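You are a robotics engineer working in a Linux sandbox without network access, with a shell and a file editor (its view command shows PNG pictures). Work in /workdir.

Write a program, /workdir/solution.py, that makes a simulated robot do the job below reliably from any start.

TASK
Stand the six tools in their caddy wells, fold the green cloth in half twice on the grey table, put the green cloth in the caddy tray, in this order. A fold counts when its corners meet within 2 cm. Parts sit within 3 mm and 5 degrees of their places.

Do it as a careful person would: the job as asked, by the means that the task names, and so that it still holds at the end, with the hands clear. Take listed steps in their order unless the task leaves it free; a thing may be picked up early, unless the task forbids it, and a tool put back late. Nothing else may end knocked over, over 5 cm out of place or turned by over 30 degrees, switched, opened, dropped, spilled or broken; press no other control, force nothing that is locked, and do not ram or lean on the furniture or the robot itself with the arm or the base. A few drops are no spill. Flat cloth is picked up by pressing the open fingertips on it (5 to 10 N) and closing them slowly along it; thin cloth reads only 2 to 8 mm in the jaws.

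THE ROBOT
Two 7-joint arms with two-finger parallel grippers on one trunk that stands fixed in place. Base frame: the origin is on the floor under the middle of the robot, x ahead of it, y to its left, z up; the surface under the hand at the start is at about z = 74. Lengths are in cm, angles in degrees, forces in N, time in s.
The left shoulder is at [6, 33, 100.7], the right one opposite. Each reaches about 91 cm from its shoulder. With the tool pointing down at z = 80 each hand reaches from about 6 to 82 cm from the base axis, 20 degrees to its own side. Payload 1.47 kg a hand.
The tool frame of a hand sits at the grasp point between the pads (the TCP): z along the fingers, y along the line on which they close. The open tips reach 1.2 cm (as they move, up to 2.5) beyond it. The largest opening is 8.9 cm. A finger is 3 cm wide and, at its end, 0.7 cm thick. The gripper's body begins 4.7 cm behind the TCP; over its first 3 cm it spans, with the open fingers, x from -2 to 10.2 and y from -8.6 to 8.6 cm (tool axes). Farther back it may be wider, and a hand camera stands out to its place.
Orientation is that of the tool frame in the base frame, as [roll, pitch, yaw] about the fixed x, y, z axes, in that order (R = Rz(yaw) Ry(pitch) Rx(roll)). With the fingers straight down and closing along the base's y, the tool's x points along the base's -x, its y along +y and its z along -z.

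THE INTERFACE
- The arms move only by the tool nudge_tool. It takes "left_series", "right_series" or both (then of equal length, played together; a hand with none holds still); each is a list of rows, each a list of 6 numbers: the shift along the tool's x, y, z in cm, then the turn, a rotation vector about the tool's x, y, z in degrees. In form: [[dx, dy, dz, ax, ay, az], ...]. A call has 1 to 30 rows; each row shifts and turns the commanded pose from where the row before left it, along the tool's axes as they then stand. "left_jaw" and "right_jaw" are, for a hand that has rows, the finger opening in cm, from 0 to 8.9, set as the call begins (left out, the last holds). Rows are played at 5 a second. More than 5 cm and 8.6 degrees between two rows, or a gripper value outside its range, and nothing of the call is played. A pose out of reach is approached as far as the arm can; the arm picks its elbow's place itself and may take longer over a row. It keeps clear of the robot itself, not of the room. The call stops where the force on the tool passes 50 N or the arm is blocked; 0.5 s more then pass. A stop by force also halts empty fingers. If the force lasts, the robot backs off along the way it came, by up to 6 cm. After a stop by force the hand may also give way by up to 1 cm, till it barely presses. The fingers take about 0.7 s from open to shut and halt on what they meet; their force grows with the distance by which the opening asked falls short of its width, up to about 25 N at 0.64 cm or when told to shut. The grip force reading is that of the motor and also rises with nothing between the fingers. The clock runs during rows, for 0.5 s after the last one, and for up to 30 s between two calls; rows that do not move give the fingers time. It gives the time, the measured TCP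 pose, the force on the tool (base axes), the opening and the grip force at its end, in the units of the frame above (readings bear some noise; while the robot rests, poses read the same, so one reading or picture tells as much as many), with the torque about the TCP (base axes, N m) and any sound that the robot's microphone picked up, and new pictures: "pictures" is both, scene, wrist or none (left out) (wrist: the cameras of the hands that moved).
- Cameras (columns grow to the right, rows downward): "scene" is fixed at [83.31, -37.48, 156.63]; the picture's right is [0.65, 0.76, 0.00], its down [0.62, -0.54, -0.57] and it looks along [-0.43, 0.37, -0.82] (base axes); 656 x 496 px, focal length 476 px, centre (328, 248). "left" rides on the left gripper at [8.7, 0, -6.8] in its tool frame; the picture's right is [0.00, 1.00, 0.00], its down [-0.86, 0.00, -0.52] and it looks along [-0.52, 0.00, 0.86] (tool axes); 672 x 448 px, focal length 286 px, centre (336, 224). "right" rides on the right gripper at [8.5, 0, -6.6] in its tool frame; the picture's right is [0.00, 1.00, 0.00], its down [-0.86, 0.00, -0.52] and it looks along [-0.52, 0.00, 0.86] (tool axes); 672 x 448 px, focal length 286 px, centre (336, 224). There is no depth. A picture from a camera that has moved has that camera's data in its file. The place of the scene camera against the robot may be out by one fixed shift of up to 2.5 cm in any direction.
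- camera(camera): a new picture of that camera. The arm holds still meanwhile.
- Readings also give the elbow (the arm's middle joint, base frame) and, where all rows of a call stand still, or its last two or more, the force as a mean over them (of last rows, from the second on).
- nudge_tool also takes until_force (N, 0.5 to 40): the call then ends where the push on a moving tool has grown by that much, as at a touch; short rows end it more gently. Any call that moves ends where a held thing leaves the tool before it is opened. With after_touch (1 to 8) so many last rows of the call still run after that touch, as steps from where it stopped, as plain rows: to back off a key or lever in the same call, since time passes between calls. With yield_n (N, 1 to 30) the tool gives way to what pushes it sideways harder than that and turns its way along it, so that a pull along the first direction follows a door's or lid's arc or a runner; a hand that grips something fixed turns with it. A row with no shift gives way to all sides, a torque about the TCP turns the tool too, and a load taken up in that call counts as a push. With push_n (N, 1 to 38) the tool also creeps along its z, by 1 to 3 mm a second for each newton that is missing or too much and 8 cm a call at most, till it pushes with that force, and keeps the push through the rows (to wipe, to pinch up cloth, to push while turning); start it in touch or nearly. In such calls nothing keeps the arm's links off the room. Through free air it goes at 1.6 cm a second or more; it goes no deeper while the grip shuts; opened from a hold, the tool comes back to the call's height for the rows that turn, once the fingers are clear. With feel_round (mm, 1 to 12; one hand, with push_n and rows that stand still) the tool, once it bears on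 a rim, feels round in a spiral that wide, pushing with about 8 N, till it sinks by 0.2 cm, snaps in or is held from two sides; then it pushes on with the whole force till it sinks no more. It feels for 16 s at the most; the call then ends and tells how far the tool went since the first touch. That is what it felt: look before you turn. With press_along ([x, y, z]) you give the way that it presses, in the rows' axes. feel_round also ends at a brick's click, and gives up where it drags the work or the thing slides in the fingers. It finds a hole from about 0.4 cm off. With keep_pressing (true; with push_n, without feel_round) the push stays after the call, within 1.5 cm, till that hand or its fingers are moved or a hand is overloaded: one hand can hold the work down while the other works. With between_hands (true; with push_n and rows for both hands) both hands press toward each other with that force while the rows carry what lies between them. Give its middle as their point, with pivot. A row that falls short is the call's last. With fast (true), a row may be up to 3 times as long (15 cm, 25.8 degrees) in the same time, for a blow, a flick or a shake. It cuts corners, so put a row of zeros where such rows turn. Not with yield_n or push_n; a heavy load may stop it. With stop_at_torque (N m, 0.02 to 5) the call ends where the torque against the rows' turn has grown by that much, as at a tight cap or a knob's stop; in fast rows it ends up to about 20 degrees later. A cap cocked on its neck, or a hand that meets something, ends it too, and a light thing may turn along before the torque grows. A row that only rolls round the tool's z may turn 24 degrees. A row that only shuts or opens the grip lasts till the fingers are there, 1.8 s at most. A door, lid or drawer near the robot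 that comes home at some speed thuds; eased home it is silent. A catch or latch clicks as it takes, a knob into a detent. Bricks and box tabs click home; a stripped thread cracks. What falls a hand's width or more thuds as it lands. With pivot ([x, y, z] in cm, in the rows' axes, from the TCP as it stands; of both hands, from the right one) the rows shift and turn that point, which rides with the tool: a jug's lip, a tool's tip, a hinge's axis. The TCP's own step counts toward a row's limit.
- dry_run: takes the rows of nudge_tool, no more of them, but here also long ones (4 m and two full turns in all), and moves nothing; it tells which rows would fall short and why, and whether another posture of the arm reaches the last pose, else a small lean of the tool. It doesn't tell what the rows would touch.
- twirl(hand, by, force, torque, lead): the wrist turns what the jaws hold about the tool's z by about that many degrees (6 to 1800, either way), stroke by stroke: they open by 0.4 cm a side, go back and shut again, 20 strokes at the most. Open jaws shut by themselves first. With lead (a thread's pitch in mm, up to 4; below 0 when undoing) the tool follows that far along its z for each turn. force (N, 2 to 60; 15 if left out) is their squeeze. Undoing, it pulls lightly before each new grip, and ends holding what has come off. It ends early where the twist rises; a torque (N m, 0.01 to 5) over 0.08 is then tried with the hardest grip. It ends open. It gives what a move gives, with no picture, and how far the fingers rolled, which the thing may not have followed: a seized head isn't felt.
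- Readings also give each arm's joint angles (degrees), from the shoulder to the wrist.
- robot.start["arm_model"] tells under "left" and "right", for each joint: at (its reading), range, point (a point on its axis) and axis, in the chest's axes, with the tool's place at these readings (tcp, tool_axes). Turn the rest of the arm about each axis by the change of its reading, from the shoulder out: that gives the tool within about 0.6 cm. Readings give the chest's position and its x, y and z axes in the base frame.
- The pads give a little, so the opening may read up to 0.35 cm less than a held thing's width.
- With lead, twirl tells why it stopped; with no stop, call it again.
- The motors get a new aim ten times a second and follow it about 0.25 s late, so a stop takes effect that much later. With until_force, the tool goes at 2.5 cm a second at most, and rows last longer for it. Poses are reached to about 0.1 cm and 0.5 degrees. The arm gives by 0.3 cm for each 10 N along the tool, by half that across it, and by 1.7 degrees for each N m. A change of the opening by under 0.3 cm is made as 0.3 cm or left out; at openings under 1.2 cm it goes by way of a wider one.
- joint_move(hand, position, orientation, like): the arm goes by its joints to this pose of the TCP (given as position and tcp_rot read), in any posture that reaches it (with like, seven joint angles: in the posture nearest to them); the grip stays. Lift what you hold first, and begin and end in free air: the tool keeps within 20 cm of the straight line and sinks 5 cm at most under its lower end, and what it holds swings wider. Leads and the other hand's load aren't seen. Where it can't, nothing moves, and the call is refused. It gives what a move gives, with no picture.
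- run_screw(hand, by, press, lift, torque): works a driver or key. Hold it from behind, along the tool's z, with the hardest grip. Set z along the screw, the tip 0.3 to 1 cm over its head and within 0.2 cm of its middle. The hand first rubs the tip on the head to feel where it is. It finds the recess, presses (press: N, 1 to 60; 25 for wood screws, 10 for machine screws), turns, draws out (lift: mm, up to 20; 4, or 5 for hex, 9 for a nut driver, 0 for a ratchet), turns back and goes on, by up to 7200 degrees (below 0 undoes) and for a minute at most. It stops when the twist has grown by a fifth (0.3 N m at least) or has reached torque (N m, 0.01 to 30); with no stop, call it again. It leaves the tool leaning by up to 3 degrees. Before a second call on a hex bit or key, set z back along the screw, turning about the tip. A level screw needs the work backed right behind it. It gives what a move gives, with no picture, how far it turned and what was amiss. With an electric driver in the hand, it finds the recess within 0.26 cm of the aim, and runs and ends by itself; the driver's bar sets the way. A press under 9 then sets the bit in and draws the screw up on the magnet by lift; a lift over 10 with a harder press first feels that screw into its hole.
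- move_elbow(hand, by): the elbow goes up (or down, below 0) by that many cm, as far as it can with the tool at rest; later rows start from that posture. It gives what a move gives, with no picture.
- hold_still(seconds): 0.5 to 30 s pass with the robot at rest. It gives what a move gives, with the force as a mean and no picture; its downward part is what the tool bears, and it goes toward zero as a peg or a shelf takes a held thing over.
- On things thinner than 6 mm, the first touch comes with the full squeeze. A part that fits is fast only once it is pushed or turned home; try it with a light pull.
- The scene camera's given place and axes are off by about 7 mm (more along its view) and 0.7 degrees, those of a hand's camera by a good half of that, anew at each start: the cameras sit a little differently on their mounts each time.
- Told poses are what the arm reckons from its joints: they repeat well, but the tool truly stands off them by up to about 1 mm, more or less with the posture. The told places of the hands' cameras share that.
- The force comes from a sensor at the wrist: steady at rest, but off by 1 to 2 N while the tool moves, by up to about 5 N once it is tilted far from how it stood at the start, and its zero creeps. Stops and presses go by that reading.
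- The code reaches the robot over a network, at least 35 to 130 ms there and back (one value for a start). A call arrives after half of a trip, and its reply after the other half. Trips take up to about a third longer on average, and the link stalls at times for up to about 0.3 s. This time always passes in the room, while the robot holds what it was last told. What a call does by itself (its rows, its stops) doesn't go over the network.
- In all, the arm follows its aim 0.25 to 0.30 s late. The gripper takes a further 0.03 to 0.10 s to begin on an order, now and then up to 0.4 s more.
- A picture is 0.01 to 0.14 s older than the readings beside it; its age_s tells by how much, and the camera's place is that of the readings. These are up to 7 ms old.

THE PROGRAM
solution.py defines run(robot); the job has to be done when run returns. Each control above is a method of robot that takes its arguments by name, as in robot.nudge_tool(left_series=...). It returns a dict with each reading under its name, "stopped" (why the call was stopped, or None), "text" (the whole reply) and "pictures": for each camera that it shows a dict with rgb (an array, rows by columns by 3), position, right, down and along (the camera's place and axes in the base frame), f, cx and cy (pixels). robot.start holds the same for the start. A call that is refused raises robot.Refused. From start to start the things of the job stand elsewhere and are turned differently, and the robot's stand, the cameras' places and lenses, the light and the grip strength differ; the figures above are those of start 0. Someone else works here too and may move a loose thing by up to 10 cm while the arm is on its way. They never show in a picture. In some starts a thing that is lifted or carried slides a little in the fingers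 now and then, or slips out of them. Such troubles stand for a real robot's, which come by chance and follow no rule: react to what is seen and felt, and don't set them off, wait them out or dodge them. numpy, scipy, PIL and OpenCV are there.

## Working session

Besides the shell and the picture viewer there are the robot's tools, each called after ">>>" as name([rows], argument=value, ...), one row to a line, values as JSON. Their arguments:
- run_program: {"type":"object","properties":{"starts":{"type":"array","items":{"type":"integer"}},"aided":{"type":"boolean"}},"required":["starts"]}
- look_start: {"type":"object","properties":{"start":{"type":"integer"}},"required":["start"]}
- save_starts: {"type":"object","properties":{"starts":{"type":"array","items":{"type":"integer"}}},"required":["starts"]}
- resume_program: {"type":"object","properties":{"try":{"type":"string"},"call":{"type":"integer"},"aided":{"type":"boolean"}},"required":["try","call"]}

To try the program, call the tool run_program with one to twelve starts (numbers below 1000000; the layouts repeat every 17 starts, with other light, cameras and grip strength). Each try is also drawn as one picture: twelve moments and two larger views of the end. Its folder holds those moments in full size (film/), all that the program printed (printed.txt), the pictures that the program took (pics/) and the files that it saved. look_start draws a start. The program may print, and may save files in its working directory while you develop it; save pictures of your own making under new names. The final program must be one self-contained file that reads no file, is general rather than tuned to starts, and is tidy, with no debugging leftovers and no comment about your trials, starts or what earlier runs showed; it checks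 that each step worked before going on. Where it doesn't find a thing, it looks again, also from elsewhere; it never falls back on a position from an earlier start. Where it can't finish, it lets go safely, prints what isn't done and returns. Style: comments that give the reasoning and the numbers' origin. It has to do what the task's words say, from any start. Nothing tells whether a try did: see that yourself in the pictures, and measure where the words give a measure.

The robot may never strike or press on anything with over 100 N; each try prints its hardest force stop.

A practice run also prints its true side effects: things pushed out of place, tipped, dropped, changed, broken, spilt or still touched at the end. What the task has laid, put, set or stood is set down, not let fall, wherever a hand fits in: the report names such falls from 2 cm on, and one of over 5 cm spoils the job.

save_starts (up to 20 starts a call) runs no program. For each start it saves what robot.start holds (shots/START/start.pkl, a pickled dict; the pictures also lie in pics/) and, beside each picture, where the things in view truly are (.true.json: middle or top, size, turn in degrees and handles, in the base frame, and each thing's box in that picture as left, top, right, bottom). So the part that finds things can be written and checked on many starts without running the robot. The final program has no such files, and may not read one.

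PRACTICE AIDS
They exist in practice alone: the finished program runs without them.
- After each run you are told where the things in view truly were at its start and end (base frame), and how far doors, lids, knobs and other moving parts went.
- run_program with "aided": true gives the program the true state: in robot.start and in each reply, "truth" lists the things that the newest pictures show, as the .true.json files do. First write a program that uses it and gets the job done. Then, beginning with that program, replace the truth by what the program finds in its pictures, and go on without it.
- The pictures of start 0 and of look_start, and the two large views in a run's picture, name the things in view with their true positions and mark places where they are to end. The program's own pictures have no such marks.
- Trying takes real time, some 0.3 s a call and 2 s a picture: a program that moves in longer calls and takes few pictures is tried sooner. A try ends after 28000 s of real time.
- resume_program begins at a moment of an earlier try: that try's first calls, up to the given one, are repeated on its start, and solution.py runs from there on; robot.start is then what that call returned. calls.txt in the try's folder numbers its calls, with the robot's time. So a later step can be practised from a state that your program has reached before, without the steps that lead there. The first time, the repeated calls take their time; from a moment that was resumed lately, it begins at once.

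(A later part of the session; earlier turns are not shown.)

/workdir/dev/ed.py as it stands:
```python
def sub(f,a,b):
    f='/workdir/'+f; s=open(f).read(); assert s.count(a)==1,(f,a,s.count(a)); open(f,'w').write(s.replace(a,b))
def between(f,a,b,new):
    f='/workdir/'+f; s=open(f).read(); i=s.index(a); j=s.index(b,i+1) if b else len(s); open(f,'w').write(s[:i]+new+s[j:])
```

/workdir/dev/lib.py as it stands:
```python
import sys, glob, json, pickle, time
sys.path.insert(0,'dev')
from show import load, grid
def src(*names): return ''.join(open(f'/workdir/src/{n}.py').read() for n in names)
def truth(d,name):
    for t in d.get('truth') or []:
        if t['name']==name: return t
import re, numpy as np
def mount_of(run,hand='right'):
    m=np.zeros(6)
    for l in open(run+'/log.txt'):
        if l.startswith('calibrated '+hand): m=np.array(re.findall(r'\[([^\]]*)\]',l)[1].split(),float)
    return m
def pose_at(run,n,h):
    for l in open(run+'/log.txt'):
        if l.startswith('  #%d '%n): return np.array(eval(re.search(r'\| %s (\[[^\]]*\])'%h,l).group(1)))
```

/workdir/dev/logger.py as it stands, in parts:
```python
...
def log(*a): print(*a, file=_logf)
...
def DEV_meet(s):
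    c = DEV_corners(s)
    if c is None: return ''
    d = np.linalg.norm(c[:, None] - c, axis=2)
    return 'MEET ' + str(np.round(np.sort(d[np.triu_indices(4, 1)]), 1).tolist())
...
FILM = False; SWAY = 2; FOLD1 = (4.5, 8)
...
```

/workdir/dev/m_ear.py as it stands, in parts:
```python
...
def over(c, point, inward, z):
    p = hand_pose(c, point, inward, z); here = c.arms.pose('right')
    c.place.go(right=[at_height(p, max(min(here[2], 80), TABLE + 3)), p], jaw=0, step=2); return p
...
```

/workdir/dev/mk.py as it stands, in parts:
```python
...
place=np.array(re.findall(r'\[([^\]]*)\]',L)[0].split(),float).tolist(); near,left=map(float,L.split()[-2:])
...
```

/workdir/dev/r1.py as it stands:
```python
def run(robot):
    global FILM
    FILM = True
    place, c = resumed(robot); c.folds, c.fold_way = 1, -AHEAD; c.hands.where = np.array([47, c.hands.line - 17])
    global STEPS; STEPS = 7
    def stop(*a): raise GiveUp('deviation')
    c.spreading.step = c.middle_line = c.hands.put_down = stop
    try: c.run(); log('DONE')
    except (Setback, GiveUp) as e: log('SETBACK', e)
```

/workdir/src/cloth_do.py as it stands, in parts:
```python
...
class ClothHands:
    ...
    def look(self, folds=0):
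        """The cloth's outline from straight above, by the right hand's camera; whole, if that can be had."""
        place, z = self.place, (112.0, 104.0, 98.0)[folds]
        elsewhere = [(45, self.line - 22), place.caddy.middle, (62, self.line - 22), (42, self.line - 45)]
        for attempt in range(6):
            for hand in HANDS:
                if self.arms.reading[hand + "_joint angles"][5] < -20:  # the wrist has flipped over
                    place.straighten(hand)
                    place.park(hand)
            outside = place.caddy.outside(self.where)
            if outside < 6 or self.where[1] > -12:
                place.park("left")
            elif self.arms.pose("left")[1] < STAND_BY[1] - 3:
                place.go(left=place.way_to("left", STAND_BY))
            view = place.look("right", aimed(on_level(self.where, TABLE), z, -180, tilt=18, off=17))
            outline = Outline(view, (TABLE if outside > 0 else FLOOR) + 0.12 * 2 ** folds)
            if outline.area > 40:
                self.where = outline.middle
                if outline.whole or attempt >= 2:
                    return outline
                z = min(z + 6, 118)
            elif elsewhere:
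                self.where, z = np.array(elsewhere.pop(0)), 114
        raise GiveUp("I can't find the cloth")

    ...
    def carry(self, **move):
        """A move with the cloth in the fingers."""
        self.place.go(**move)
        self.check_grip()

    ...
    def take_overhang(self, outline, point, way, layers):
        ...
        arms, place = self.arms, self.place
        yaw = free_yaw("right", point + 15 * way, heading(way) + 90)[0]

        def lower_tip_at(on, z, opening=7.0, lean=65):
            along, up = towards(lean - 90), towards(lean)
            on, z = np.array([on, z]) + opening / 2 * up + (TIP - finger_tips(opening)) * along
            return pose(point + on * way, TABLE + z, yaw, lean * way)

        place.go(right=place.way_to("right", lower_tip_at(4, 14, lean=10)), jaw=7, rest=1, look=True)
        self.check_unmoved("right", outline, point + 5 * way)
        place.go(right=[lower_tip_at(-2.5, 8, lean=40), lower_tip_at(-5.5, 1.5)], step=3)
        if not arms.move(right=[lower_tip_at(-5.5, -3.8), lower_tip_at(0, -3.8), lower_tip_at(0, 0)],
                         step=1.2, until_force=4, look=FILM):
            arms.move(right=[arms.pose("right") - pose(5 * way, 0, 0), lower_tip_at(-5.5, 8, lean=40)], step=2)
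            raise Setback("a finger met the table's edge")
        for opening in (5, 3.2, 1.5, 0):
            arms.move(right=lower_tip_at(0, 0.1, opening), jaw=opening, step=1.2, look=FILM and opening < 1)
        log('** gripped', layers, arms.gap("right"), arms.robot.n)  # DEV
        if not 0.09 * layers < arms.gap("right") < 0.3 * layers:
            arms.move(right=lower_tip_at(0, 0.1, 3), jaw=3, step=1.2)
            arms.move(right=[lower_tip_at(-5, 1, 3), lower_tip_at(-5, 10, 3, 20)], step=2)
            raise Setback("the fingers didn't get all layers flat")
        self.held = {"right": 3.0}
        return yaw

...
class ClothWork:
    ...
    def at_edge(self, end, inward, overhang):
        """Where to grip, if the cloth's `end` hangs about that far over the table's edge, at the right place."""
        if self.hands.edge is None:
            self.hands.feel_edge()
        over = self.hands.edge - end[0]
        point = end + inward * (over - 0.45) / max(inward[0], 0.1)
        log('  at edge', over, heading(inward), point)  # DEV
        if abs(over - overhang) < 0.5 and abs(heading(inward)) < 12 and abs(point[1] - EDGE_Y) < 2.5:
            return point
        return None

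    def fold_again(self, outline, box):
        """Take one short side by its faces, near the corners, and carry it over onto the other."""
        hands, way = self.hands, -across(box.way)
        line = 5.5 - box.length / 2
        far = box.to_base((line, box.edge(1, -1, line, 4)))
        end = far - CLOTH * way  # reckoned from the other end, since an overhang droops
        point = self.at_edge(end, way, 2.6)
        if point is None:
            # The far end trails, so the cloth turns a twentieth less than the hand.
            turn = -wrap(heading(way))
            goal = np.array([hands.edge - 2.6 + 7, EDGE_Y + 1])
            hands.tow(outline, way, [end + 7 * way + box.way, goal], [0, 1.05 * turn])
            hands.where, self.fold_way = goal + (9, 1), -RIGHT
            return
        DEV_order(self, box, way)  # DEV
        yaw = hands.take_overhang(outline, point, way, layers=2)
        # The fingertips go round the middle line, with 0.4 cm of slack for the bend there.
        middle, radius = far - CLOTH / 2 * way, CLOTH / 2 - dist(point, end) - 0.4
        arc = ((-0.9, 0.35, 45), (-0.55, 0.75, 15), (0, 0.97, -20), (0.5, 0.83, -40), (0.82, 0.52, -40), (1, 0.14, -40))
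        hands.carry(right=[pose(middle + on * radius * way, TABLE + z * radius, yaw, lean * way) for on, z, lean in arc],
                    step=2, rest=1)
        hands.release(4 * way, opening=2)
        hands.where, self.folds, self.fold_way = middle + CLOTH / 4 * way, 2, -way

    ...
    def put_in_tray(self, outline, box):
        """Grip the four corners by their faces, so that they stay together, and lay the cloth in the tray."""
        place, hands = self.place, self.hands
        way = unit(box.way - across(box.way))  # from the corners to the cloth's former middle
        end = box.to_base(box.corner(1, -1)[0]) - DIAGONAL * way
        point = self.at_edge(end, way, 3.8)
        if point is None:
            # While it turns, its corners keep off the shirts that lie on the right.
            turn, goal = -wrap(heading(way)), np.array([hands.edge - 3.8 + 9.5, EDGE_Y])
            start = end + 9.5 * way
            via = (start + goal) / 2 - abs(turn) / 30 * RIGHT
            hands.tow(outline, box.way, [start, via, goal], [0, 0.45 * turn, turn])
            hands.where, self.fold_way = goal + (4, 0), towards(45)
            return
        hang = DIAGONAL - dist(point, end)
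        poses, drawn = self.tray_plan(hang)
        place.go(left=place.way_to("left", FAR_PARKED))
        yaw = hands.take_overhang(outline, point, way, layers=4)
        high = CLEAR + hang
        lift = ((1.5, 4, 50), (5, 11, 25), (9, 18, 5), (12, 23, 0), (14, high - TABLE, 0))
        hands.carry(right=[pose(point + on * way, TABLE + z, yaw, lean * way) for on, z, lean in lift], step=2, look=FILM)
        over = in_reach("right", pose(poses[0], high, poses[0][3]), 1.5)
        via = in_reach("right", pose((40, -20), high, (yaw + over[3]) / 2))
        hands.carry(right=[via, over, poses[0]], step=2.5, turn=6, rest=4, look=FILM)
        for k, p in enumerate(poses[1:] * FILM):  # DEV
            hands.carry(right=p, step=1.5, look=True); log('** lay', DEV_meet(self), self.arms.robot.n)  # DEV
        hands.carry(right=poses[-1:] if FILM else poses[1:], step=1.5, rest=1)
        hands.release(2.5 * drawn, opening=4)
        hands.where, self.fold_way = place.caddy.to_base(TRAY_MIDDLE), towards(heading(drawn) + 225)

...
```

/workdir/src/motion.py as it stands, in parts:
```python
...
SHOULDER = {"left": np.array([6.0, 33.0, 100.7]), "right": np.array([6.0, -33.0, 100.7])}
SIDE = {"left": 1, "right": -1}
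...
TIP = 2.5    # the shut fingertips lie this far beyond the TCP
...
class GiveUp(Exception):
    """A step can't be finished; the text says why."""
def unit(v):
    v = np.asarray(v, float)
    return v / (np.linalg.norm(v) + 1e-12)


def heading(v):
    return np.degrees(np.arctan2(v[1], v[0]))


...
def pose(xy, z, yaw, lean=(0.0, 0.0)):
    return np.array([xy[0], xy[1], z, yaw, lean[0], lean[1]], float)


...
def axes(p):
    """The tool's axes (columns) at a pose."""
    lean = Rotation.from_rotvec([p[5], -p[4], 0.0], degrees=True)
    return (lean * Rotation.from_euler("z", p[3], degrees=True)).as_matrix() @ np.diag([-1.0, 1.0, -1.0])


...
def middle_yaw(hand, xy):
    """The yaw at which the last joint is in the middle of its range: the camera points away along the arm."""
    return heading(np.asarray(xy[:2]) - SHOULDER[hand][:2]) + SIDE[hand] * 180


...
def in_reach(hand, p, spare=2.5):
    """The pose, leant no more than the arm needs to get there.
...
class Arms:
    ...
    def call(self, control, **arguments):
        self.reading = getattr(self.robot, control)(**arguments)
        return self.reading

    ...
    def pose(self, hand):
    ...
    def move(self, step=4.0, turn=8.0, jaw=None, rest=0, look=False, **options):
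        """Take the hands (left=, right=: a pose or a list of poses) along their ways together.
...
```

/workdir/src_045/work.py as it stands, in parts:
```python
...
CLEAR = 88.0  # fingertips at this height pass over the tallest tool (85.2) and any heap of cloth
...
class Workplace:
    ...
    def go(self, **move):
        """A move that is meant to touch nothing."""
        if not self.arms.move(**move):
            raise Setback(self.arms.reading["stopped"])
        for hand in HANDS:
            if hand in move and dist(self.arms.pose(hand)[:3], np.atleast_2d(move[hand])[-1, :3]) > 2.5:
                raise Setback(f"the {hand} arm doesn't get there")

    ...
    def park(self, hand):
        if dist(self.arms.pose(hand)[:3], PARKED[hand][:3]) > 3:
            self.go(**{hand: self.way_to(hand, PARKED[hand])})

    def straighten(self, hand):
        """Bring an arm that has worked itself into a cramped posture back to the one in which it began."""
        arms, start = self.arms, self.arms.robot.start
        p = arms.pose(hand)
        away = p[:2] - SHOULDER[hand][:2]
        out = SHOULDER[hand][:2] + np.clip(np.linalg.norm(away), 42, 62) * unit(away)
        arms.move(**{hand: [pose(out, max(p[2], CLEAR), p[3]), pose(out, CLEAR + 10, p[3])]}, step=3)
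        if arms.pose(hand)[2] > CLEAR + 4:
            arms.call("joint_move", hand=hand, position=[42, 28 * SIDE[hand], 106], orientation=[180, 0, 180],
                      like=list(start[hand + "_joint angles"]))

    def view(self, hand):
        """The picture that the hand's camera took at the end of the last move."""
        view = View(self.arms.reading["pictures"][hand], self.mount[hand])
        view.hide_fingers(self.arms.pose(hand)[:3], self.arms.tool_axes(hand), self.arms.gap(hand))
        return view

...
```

```bash
cd /workdir && python3 - <<'E'
import sys; sys.path.insert(0,'dev')
from ed import *
f='src/cloth_do.py'
sub(f,'opening=7.0, lean=65','opening=6.0, lean=68')
sub(f,'lean=10)), jaw=7,','lean=10)), jaw=6,')
sub(f,'''lower_tip_at(-2.5, 8, lean=40), lower_tip_at(-5.5, 1.5)]''','''lower_tip_at(-2.5, 8, lean=40), lower_tip_at(-4.5, 1.5)]''')
sub(f,'[lower_tip_at(-5.5, -3.8), lower_tip_at(0, -3.8), lower_tip_at(0, 0)]','[lower_tip_at(-4.5, -3), lower_tip_at(-0.2, -3), lower_tip_at(-0.1, -0.1)]')
sub(f,'for opening in (5, 3.2, 1.5, 0):','for opening in (3.7, 1.5, 0):')
sub(f,'lower_tip_at(0, 0.1, opening)','lower_tip_at(0, 0, opening)')
sub(f,'(over - 0.45)','(over - 0.2)')
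sub(f,'abs(over - overhang) < 0.5','abs(over - overhang) < 0.4')
sub(f,'self.at_edge(end, way, 2.6)','self.at_edge(end, way, 1.9)')
sub(f,'hands.edge - 2.6 + 7','hands.edge - 1.8 + 7')
sub(f,'self.at_edge(end, way, 3.8)','self.at_edge(end, way, 2.8)')
sub(f,'hands.edge - 3.8 + 9.5','hands.edge - 2.6 + 9.5')
sub(f,'''        via = in_reach("right", pose((40, -20), high, (yaw + over[3]) / 2))
        hands.carry(right=[via, over, poses[0]], step=2.5, turn=6, rest=4, look=FILM)
''','''        place.by_joints("right", pose((50, -22), high, -230))
        log('** joints', self.arms.reading['right_joint angles'])  # DEV
        hands.carry(right=[over, poses[0]], step=2.5, turn=6, rest=4, look=FILM)
        if NOLAY: log('** hang', DEV_meet(self), self.arms.reading['right_joint angles']); raise GiveUp('test')  # DEV
''')
between('src/work.py','    def straighten(self, hand):','    def view(self','''    def by_joints(self, hand, p):
        """Go to a pose in free air by the joints, so as to end with the elbow up and every joint far from its stops."""
        R = axes(p)
        like = [heading(p[:2] - SHOULDER[hand][:2]), 0, 0, 110, 0, 75, SIDE[hand] * (p[3] - middle_yaw(hand, p))]
        try:
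            self.arms.call("joint_move", hand=hand, position=(p[:3] - TIP * R[:, 2]).tolist(), like=[float(a) for a in like],
                           orientation=Rotation.from_matrix(R).as_euler("xyz", degrees=True).tolist())
        except self.arms.robot.Refused as refusal:
            log('** refused', refusal)  # DEV
            self.go(**{hand: p}, step=3)

    def straighten(self, hand, anyway=False):
        """Untwist an arm whose upper arm or wrist has rolled over, which cramps it."""
        joints, p = self.arms.reading[hand + "_joint angles"], self.arms.pose(hand)
        if anyway or abs(joints[2]) > 95 or joints[5] < -20:
            away = p[:2] - SHOULDER[hand][:2]
            out = SHOULDER[hand][:2] + np.clip(np.linalg.norm(away), 36, 62) * unit(away)
            self.arms.move(**{hand: [pose(out, max(p[2], CLEAR), p[3]), pose(out, CLEAR + 12, p[3])]}, step=3)
            if self.arms.pose(hand)[2] > CLEAR + 6:
                self.by_joints(hand, pose((42, 36 * SIDE[hand]), 104, 180 * SIDE[hand]))

''')
sub(f,'''                if self.arms.reading[hand + "_joint angles"][5] < -20:  # the wrist has flipped over
                    place.straighten(hand)
                    place.park(hand)
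''','''                place.straighten(hand)
''')
E
echo "NOLAY = False" >> dev/logger.py; sed -i 's/global FILM/global FILM, NOLAY/; s/FILM = True/FILM = NOLAY = True/' dev/r1.py; python3 dev/mk.py 037_start0 dev/r1.py
```

```text
1989 lines
```

>>> resume_program(try="037_start0", call=101, aided=true)

```text
start 0: the program ran to its end; ended at 376 s after 43 calls; force stops 0; side effects: cc cloth is still touched; picture: runs/048_start0/film.png
truly, at the start (base frame, cm): putty pot middle [41.5, 10.2, 76.9], turned -91.0 degrees; lens fluid bottle middle [42.1, 17.2, 77.4], turned -91.0 degrees; air blower middle [32.6, 14.3, 79.8], turned -91.0 degrees; red lens brush middle [32.2, 20.8, 78.8], turned -91.0 degrees; screen spray middle [33.0, 7.6, 79.5], turned -91.0 degrees; swab tube middle [41.2, 22.5, 78.5], turned -91.0 degrees; green cloth middle [52.0, -23.1, 75.6], its own corners [[56.9, -13.6, 74.1], [49.6, -18.9, 74.1], [45.6, -36.6, 74.1], [61.5, -19.9, 74.1]], 27% lying open; grey table top [63.5, -37.2, 74.0], turned -90.0 degrees; caddy tray top [37.4, 14.8, 74.4], turned -91.0 degrees; cleaning caddy middle [42.4, 14.7, 75.2], turned -91.0 degrees; thumb nut middle [51.3, 44.2, 83.6], turned -90.0 degrees; scrap tray middle [53.5, 35.5, 75.2], turned -90.0 degrees; battery cell middle [51.3, 47.1, 78.1], turned -90.0 degrees; contact lid middle [51.3, 50.5, 82.2], turned -90.0 degrees; cell frame middle [51.3, 50.5, 81.0], turned -90.0 degrees; scorched cell middle [51.3, 49.4, 78.1], turned -90.0 degrees
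truly, at the end (base frame, cm): putty pot middle [41.5, 10.2, 76.9], turned -91.0 degrees; lens fluid bottle middle [42.1, 17.2, 77.4], turned -91.0 degrees; air blower middle [32.6, 14.3, 79.8], turned -91.0 degrees; red lens brush middle [32.2, 20.8, 78.8], turned -91.0 degrees; screen spray middle [33.0, 7.6, 79.5], turned -91.0 degrees; swab tube middle [41.2, 22.5, 78.5], turned -91.0 degrees; green cloth middle [24.9, 2.8, 89.4], its own corners [[24.6, 3.3, 100.2], [25.5, 2.3, 100.0], [25.6, 2.0, 99.9], [24.5, 3.5, 99.8]], 8% lying open; grey table top [63.5, -37.2, 74.0], turned -90.0 degrees; caddy tray top [37.4, 14.8, 74.4], turned -91.0 degrees; cleaning caddy middle [42.4, 14.7, 75.2], turned -91.0 degrees; thumb nut middle [51.3, 56.8, 83.6], turned -90.0 degrees; contact lid middle [51.3, 50.5, 82.2], turned -90.0 degrees; cell frame middle [51.3, 50.5, 81.0], turned -90.0 degrees; thumb nut middle [51.3, 44.2, 83.6], turned -90.0 degrees; new cell middle [51.3, 65.5, 77.7], turned -90.0 degrees; cell stand middle [51.3, 65.5, 75.1], turned -90.0 degrees
```

```bash
cd /workdir; grep -vE '^  #' runs/048_start0/log.txt; grep -E 'joint |jaw=0.0' runs/048_start0/log.txt | cut -c1-300; S=450 python3 dev/crop.py 4 048_start0:12-60:r
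```

```text
work area 28.5 -11
      cloth [[53.1, -12.4, 74.3], [53.5, -43.8, 74.6], [53.4, -44.0, 74.1], [53.0, -12.5, 74.1]] 0.5 75.1
  corners [[-7.8, 15.7, 0.6], [-7.7, -15.7, 0.3], [-7.7, 15.9, 0.1], [-7.6, -15.6, 0.1]]
== fold1 504 [16.12 31.78  0.48] MEET [0.2, 0.5, 31.3, 31.4, 31.5, 31.6] [42.81  4.17] 1
** edge 23.544363314269027 24.5 [-0.2  0.  -0.2]
  at edge -24.68072362532496 90.5 [  50.4 -292.6]
      cloth [[53.1, -12.4, 74.3], [53.5, -43.8, 74.6], [53.4, -44.0, 74.1], [53.0, -12.5, 74.1]] 0.5 75.1
  same right 1.0
  PINCH r B 9.4 closing off diag 42 lean 0
      cloth [[53.4, -59.9, 74.2], [22.1, -60.7, 74.2], [22.2, -60.5, 73.1], [53.5, -59.8, 74.1]] 0.49 75.1
  corners [[-7.5, -15.8, 0.2], [-7.5, 15.6, 0.2], [-7.4, -15.9, 0.1], [-7.3, 15.4, -0.9]]
== fold1 496 [16.12 31.34  0.65] MEET [0.2, 1.1, 31.2, 31.3, 31.3, 31.4] [67.57 -3.46] 12
  at edge 1.880131844292297 1.4999999999999925 [ 23.34 -55.72]
      cloth [[53.4, -59.9, 74.2], [22.1, -60.7, 74.2], [22.2, -60.5, 73.1], [53.5, -59.8, 74.1]] 0.49 75.1
  same right 1.0
      cloth [[53.4, -59.9, 74.2], [22.2, -60.7, 74.4], [21.9, -60.4, 73.6], [53.5, -59.8, 74.1]] 0.49 75.1
      cloth [[53.4, -59.9, 74.2], [22.2, -60.9, 74.5], [21.8, -60.6, 74.3], [53.5, -59.8, 74.1]] 0.5 75.1
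** gripped 2 0.27 18
      cloth [[53.5, -59.9, 74.2], [53.0, -60.4, 74.6], [52.8, -60.4, 75.2], [53.5, -59.8, 74.1]] 0.26 75.8
  corners [[-7.3, 8.0, 1.2], [-7.5, 8.0, 0.6], [-8.1, 7.5, 0.2], [-8.1, 7.4, 0.1]]
== fold2 254 [15.84 16.18  0.5 ] MEET [0.1, 0.6, 0.8, 0.9, 1.3, 1.4] [67.39  4.2 ] 25
  at edge -29.41418420608123 137.49999999999997 [ 271.3  -259.81]
      cloth [[53.5, -59.9, 74.2], [53.0, -60.4, 74.6], [52.8, -60.4, 75.2], [53.5, -59.8, 74.1]] 0.26 75.8
  same right 1.0
  PINCH r C 9.8 closing off diag 42 lean 0
      cloth [[20.9, -55.9, 73.0], [20.7, -55.2, 73.6], [20.8, -54.9, 74.5], [21.2, -55.9, 72.5]] 0.27 75.7
  corners [[-6.9, 7.7, 0.5], [-7.2, 7.6, -0.4], [-7.6, 7.0, -1.0], [-7.3, 6.8, -1.5]]
== fold2 254 [15.88 16.24  0.79] MEET [0.6, 0.9, 1.0, 1.4, 1.8, 2.3] [70.2 -9.7] 32
  at edge 2.9157697712325223 0.999999999999999 [ 23.34 -55.56]
  tray plan 7.199999999999999 0.9074802717881585 [ 24.98   3.06  96.98 -46.05   0.     0.  ] [ 42.03  19.5   76.8  -46.05   0.     0.  ] 43.949999999999996
      cloth [[20.9, -55.9, 73.0], [20.7, -55.2, 73.6], [20.8, -54.9, 74.5], [21.2, -55.9, 72.5]] 0.27 75.7
  same right 1.0
      cloth [[20.7, -55.8, 75.2], [20.7, -55.0, 75.2], [20.9, -54.8, 75.6], [21.1, -55.9, 74.8]] 0.27 75.7
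      cloth [[20.6, -55.8, 75.4], [20.7, -55.0, 75.5], [20.7, -54.9, 75.6], [21.1, -55.9, 75.2]] 0.26 75.7
** gripped 4 0.48 39
      cloth [[37.8, -55.9, 109.6], [37.8, -55.1, 109.4], [37.9, -55.0, 109.3], [37.7, -55.9, 109.2]] 0.07 109.6
** joints [13.3, -4.7, 0.8, 101.1, 0.1, 83.5, 64.3]
      cloth [[24.6, 3.3, 100.2], [25.5, 2.3, 100.0], [25.6, 2.0, 99.9], [24.5, 3.5, 99.8]] 0.08 100.2
** hang MEET [0.3, 0.5, 1.4, 1.6, 1.7, 1.9] [47.9, -13.8, 13.1, 126.4, 3.3, 66.9, -74.5]
SETBACK test
  #2 nudge w5 t258.7 right_jaw=0.0  | r [19.97, -55.49, 76.93, -180.0, 0.1, 0.0] 14 F[0.1, -0.3, -0.1] g0.0 19.8 j7 -3.2
  #18 nudge w96 t301.5 right_jaw=0.0  | r [23.49, -55.69, 74.22, -268.57, 68.28, 1.84] 1 F[0.9, -0.5, 4.6] g0.27 25.1 j7 8.1
  #24 joint w143 t315.9 hand=right position=[42.0, -36.0, 106.5] like=[-4.763641690726178, 0.0, 0.0, 110.0, 0.0, 75.0, -4.763641690726189] orientation=[180.0, 0.0, 1.2722218725854067e-14]  | r [41.93, -35.99, 103.95, -180.0, -0.2, -0.2] 0 F[0.3, 0.0, -0.4] g1.96 0.0 j7 -4.6
  #39 nudge w263 t359.9 right_jaw=0.0  | r [23.56, -55.5, 74.41, -268.5, 68.98, 1.81] 1 F[1.6, -0.7, 7.8] g0.48 24.9 j7 -6.3
  #41 joint w314 t366.4 hand=right position=[50.0, -22.0, 109.58381654087052] like=[14.036243467926479, 0.0, 0.0, 110.0, 0.0, 75.0, 64.03624346792648] orientation=[180.0, 0.0, -49.99999999999998]  | r [50.01, -21.85, 107.01, -230.1, 0.08, 0.06] 0 F[0.3, 0.0, -0.8] g0.44 25.0 j7 64.3
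12
```

View /workdir/viz/a.png

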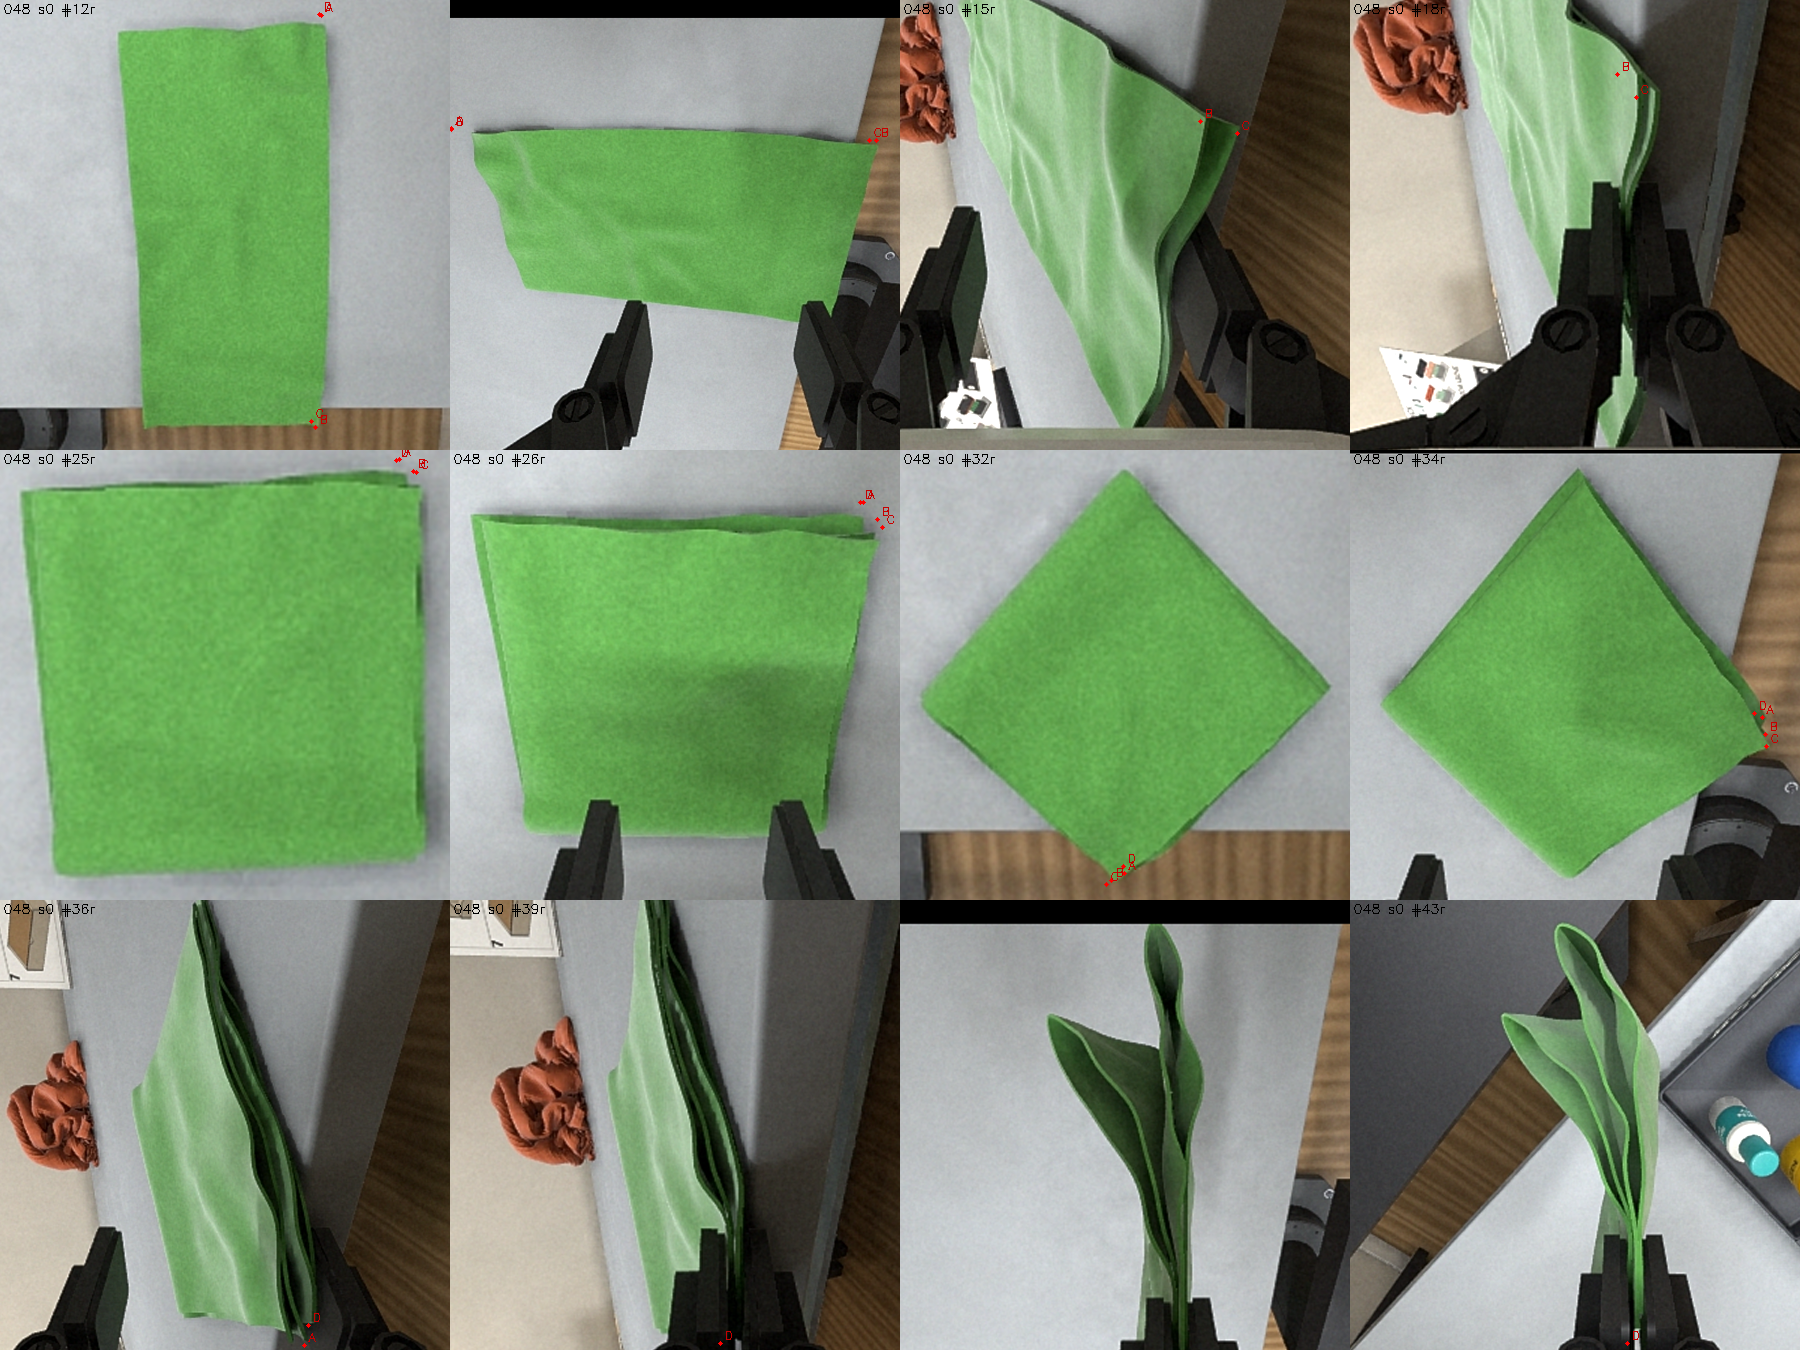

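```bash
cd /workdir && for d in runs/0*; do n=$(grep -c '^== \(putty\|screen\|air\|lens\|red\|swab\)' $d/log.txt 2>/dev/null); [ "${n:-0}" -gt 0 ] && echo -n "${d#runs/}:$n " ; done; echo; grep -E "^SETBACK.*(pot|spray|blower|bottle|brush|tube|caddy|leaves|left the)" runs/0*/log.txt | cut -c6-170; grep -hE "^  #.*[a-z]{4,} [a-z]{2,} [a-z]{2,}" runs/0[0-3]*/log.txt | sed -E 's/^.*t[0-9.]+ //; s/\|.*//; s/[a-z_]+=[^ ]+//g; s/[0-9.]+/N/g' | sort | uniq -c | sort -rn | head
```

```text
009_start0:6 009_start1:12 009_start3:6 009_start5:6 010_start3:6 010_start8:6 011_start10:6 011_start11:6 011_start12:6 011_start13:6 011_start14:6 011_start15:6 011_start16:6 011_start2:6 011_start4:5 011_start6:9 011_start7:6 011_start9:6 012_start0:6 012_start1:6 012_start11:6 012_start13:8 012_start2:6 012_start4:6 012_start6:6 012_start9:6 014_start0:6 014_start1:6 014_start11:6 014_start13:6 014_start2:6 014_start4:6 014_start6:6 014_start9:6 025_start0:6 025_start1:6 025_start10:6 025_start12:6 025_start15:6 025_start2:6 025_start3:6 025_start4:6 025_start5:6 025_start6:6 025_start8:1 025_start9:6 029_start0:6 029_start1:6 029_start10:6 029_start11:6 029_start2:6 029_start3:6 029_start4:6 029_start5:6 029_start6:6 029_start7:6 029_start8:6 029_start9:6 
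009_start1/log.txt:SETBACK the air blower isn't where it was
009_start1/log.txt:SETBACK the air blower isn't where it was
009_start1/log.txt:SETBACK the fingers missed the air blower
009_start1/log.txt:SETBACK the air blower isn't where it was
009_start1/log.txt:SETBACK the fingers missed the air blower
009_start1/log.txt:SETBACK the fingers missed the air blower
011_start6/log.txt:SETBACK the screen spray isn't where it was
011_start6/log.txt:SETBACK the screen spray isn't where it was
011_start6/log.txt:SETBACK the screen spray isn't where it was
012_start13/log.txt:SETBACK the lens fluid bottle isn't in the hand
012_start13/log.txt:SETBACK the lens fluid bottle isn't in the hand
012_start2/log.txt:SETBACK stopped in row 9 (left hand): the held thing left the tool; the commanded pose is now the measured one
012_start6/log.txt:SETBACK stopped in row 9 (left hand): the held thing left the tool; the commanded pose is now the measured one
012_start6/log.txt:SETBACK stopped in row 3 (left hand): the held thing left the tool; the commanded pose is now the measured one
013_start1/log.txt:SETBACK stopped in row 5 (right hand): the held thing left the tool; the commanded pose is now the measured one
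013_start9/log.txt:SETBACK stopped in row 8 (left hand): the held thing left the tool; the commanded pose is now the measured one
029_start2/log.txt:SETBACK stopped in row 11 (right hand): the held thing left the tool; the commanded pose is now the measured one
032_start12/log.txt:SETBACK stopped in row 15 (right hand): the held thing left the tool; the commanded pose is now the measured one
      9  stopped in row N (left hand): the held thing left the tool; the commanded pose is now the  
      6  stopped in row N (right hand): the held thing left the tool; the commanded pose is now the 
      6  stopped in row N (right hand): the arm was blocked (arm near the robot's body); the comman 
      6   stopped in row N (left hand): it sank and bears again, or is held from two sides; the comm 
      2  stopped in row N (right hand): the held thing left the tool; the commanded pose is now th 
      2   stopped in row N (left hand): the arm was blocked (arm near the other arm); the commanded 
      1  stopped in row N (left hand): the force on the tool passed its limit at N N (the readings 
      1  stopped in row N (left hand): the force on the tool passed its limit at N N (the reading 
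      1   stopped in row N (right hand): it sank and bears again, or is held from two sides; the com 
      1    stopped in row N (left hand): the arm was blocked (arm near the other arm); the commanded  
```

```bash
cd /workdir && awk '/^== putty/{f=1} /^== screen/{exit} f' runs/029_start2/log.txt | grep -v 'cloth \[' | cut -c1-230 | head -70
```

```text
== putty pot
  #15 nudge w74 t58.6   | l [29.96, 45.01, 104.15, 120.2, 0.21, 0.24] 19 F[0.0, -0.3, 0.0] g8.89 0.0 j7 -48.2
yaws -112.5 -112.5 1.1813 1.1813
  #16 nudge w81 t63.3 right_jaw=8.9  | r [25.28, 17.02, 87.91, -112.6, 0.2, -0.3] 19 F[0.0, -0.1, -0.1] g8.89 0.1 j7 -11.2
follow [37.1  10.28 86.96] 0.9404761904761905 0.8949152542372881
  well [25.2  17.03] [25.24 16.93] [25.23 16.94]
  #17 nudge w84 t65.3 right_jaw=6.6  | r [38.23, 14.67, 87.98, -112.6, -0.18, 0.08] 6 F[-0.1, -0.3, 0.1] g6.6 0.1 j7 -26.9
  pick 88.0 0.9697209434889472 [38.13 14.6  74.4 ] [-0.03 -0.11  0.  ] T [38.2, 14.7, 76.9] 0
  #18 nudge w90 t70.5 until_force=4  | r [38.08, 14.6, 77.28, -112.6, -0.18, 0.08] 9 F[0.1, -0.1, -0.1] g6.6 0.1 j7 -31.3
  pick 77.30000000000001 0.9828230349676621 [38.1  14.54 74.4 ] [-0.03 -0.06  0.  ] T [38.2, 14.7, 76.9] 0
  #19 nudge w92 t71.9 right_jaw=3.5  | r [38.09, 14.61, 77.32, -112.1, -0.15, 0.17] 1 F[0.2, -0.2, 0.1] g4.91 27.6 j7 -31.8
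  in hand 0.9836635955974926 [-0.01  0.    0.  ] tips [38.09 14.61 77.32] T [38.1, 14.7, 76.9] 0
  #20 nudge w97 t74.8  stopped in row 11 (right hand): the held thing left the tool; the commanded pose is now th | r [25.25, 16.95, 80.79, -112.7, 0.35, 0.07] 11 F[-0.4, 0.0, 0.1] g3.48 0.1 j7 -15.6
SETBACK stopped in row 11 (right hand): the held thing left the tool; the commanded pose is now the measured one
  #21 nudge w98 t75.9 right_jaw=5.48  | r [25.24, 16.96, 80.79, -112.6, 0.26, 0.11] 1 F[-0.1, 0.2, 0.2] g5.49 0.0 j7 -15.6
  #22 nudge w100 t77.6   | r [25.25, 16.99, 88.05, -112.7, 0.26, 0.11] 5 F[-0.1, 0.0, -0.2] g5.49 0.0 j7 -10.8
  #23 nudge w103 t79.9 right_jaw=8.9  | r [29.19, 14.12, 99.95, -93.4, 0.29, -0.12] 8 F[0.3, 0.0, -0.2] g8.89 0.0 j7 -29.7
  #24 nudge w106 t82.0 right_jaw=8.9  | r [45.19, 13.3, 99.89, -92.8, -0.2, -0.09] 7 F[-0.2, -0.1, -0.1] g8.89 0.0 j7 -50.2
follow [37.08 10.28 87.12] 0.7654639175257731 0.9021739130434783
  locate putty pot 0.0 [38.14 14.54 74.4 ] T [24.6, 17.0, 78.1] 26
  search putty pot 0.9134700655375595 [25.02 17.09 76.4 ] [0. 0. 1.]
  locate screen spray 0.8752739462390818 [46.83 16.86 74.4 ] T [46.8, 16.8, 79.5] 0
  locate air blower 0.9470177110323821 [46.94 10.18 74.4 ] T [46.9, 10.1, 79.8] 0
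  locate lens fluid bottle 0.7513774629709419 [37.27  7.67 74.4 ] T [37.2, 7.7, 77.4] 0
  locate red lens brush 0.8607916194197305 [47.08  3.64 74.4 ] T [47.0, 3.6, 78.8] 0
  locate swab tube 0.8884914412379649 [37.97  2.31 74.4 ] T [37.9, 2.4, 78.5] 0
```

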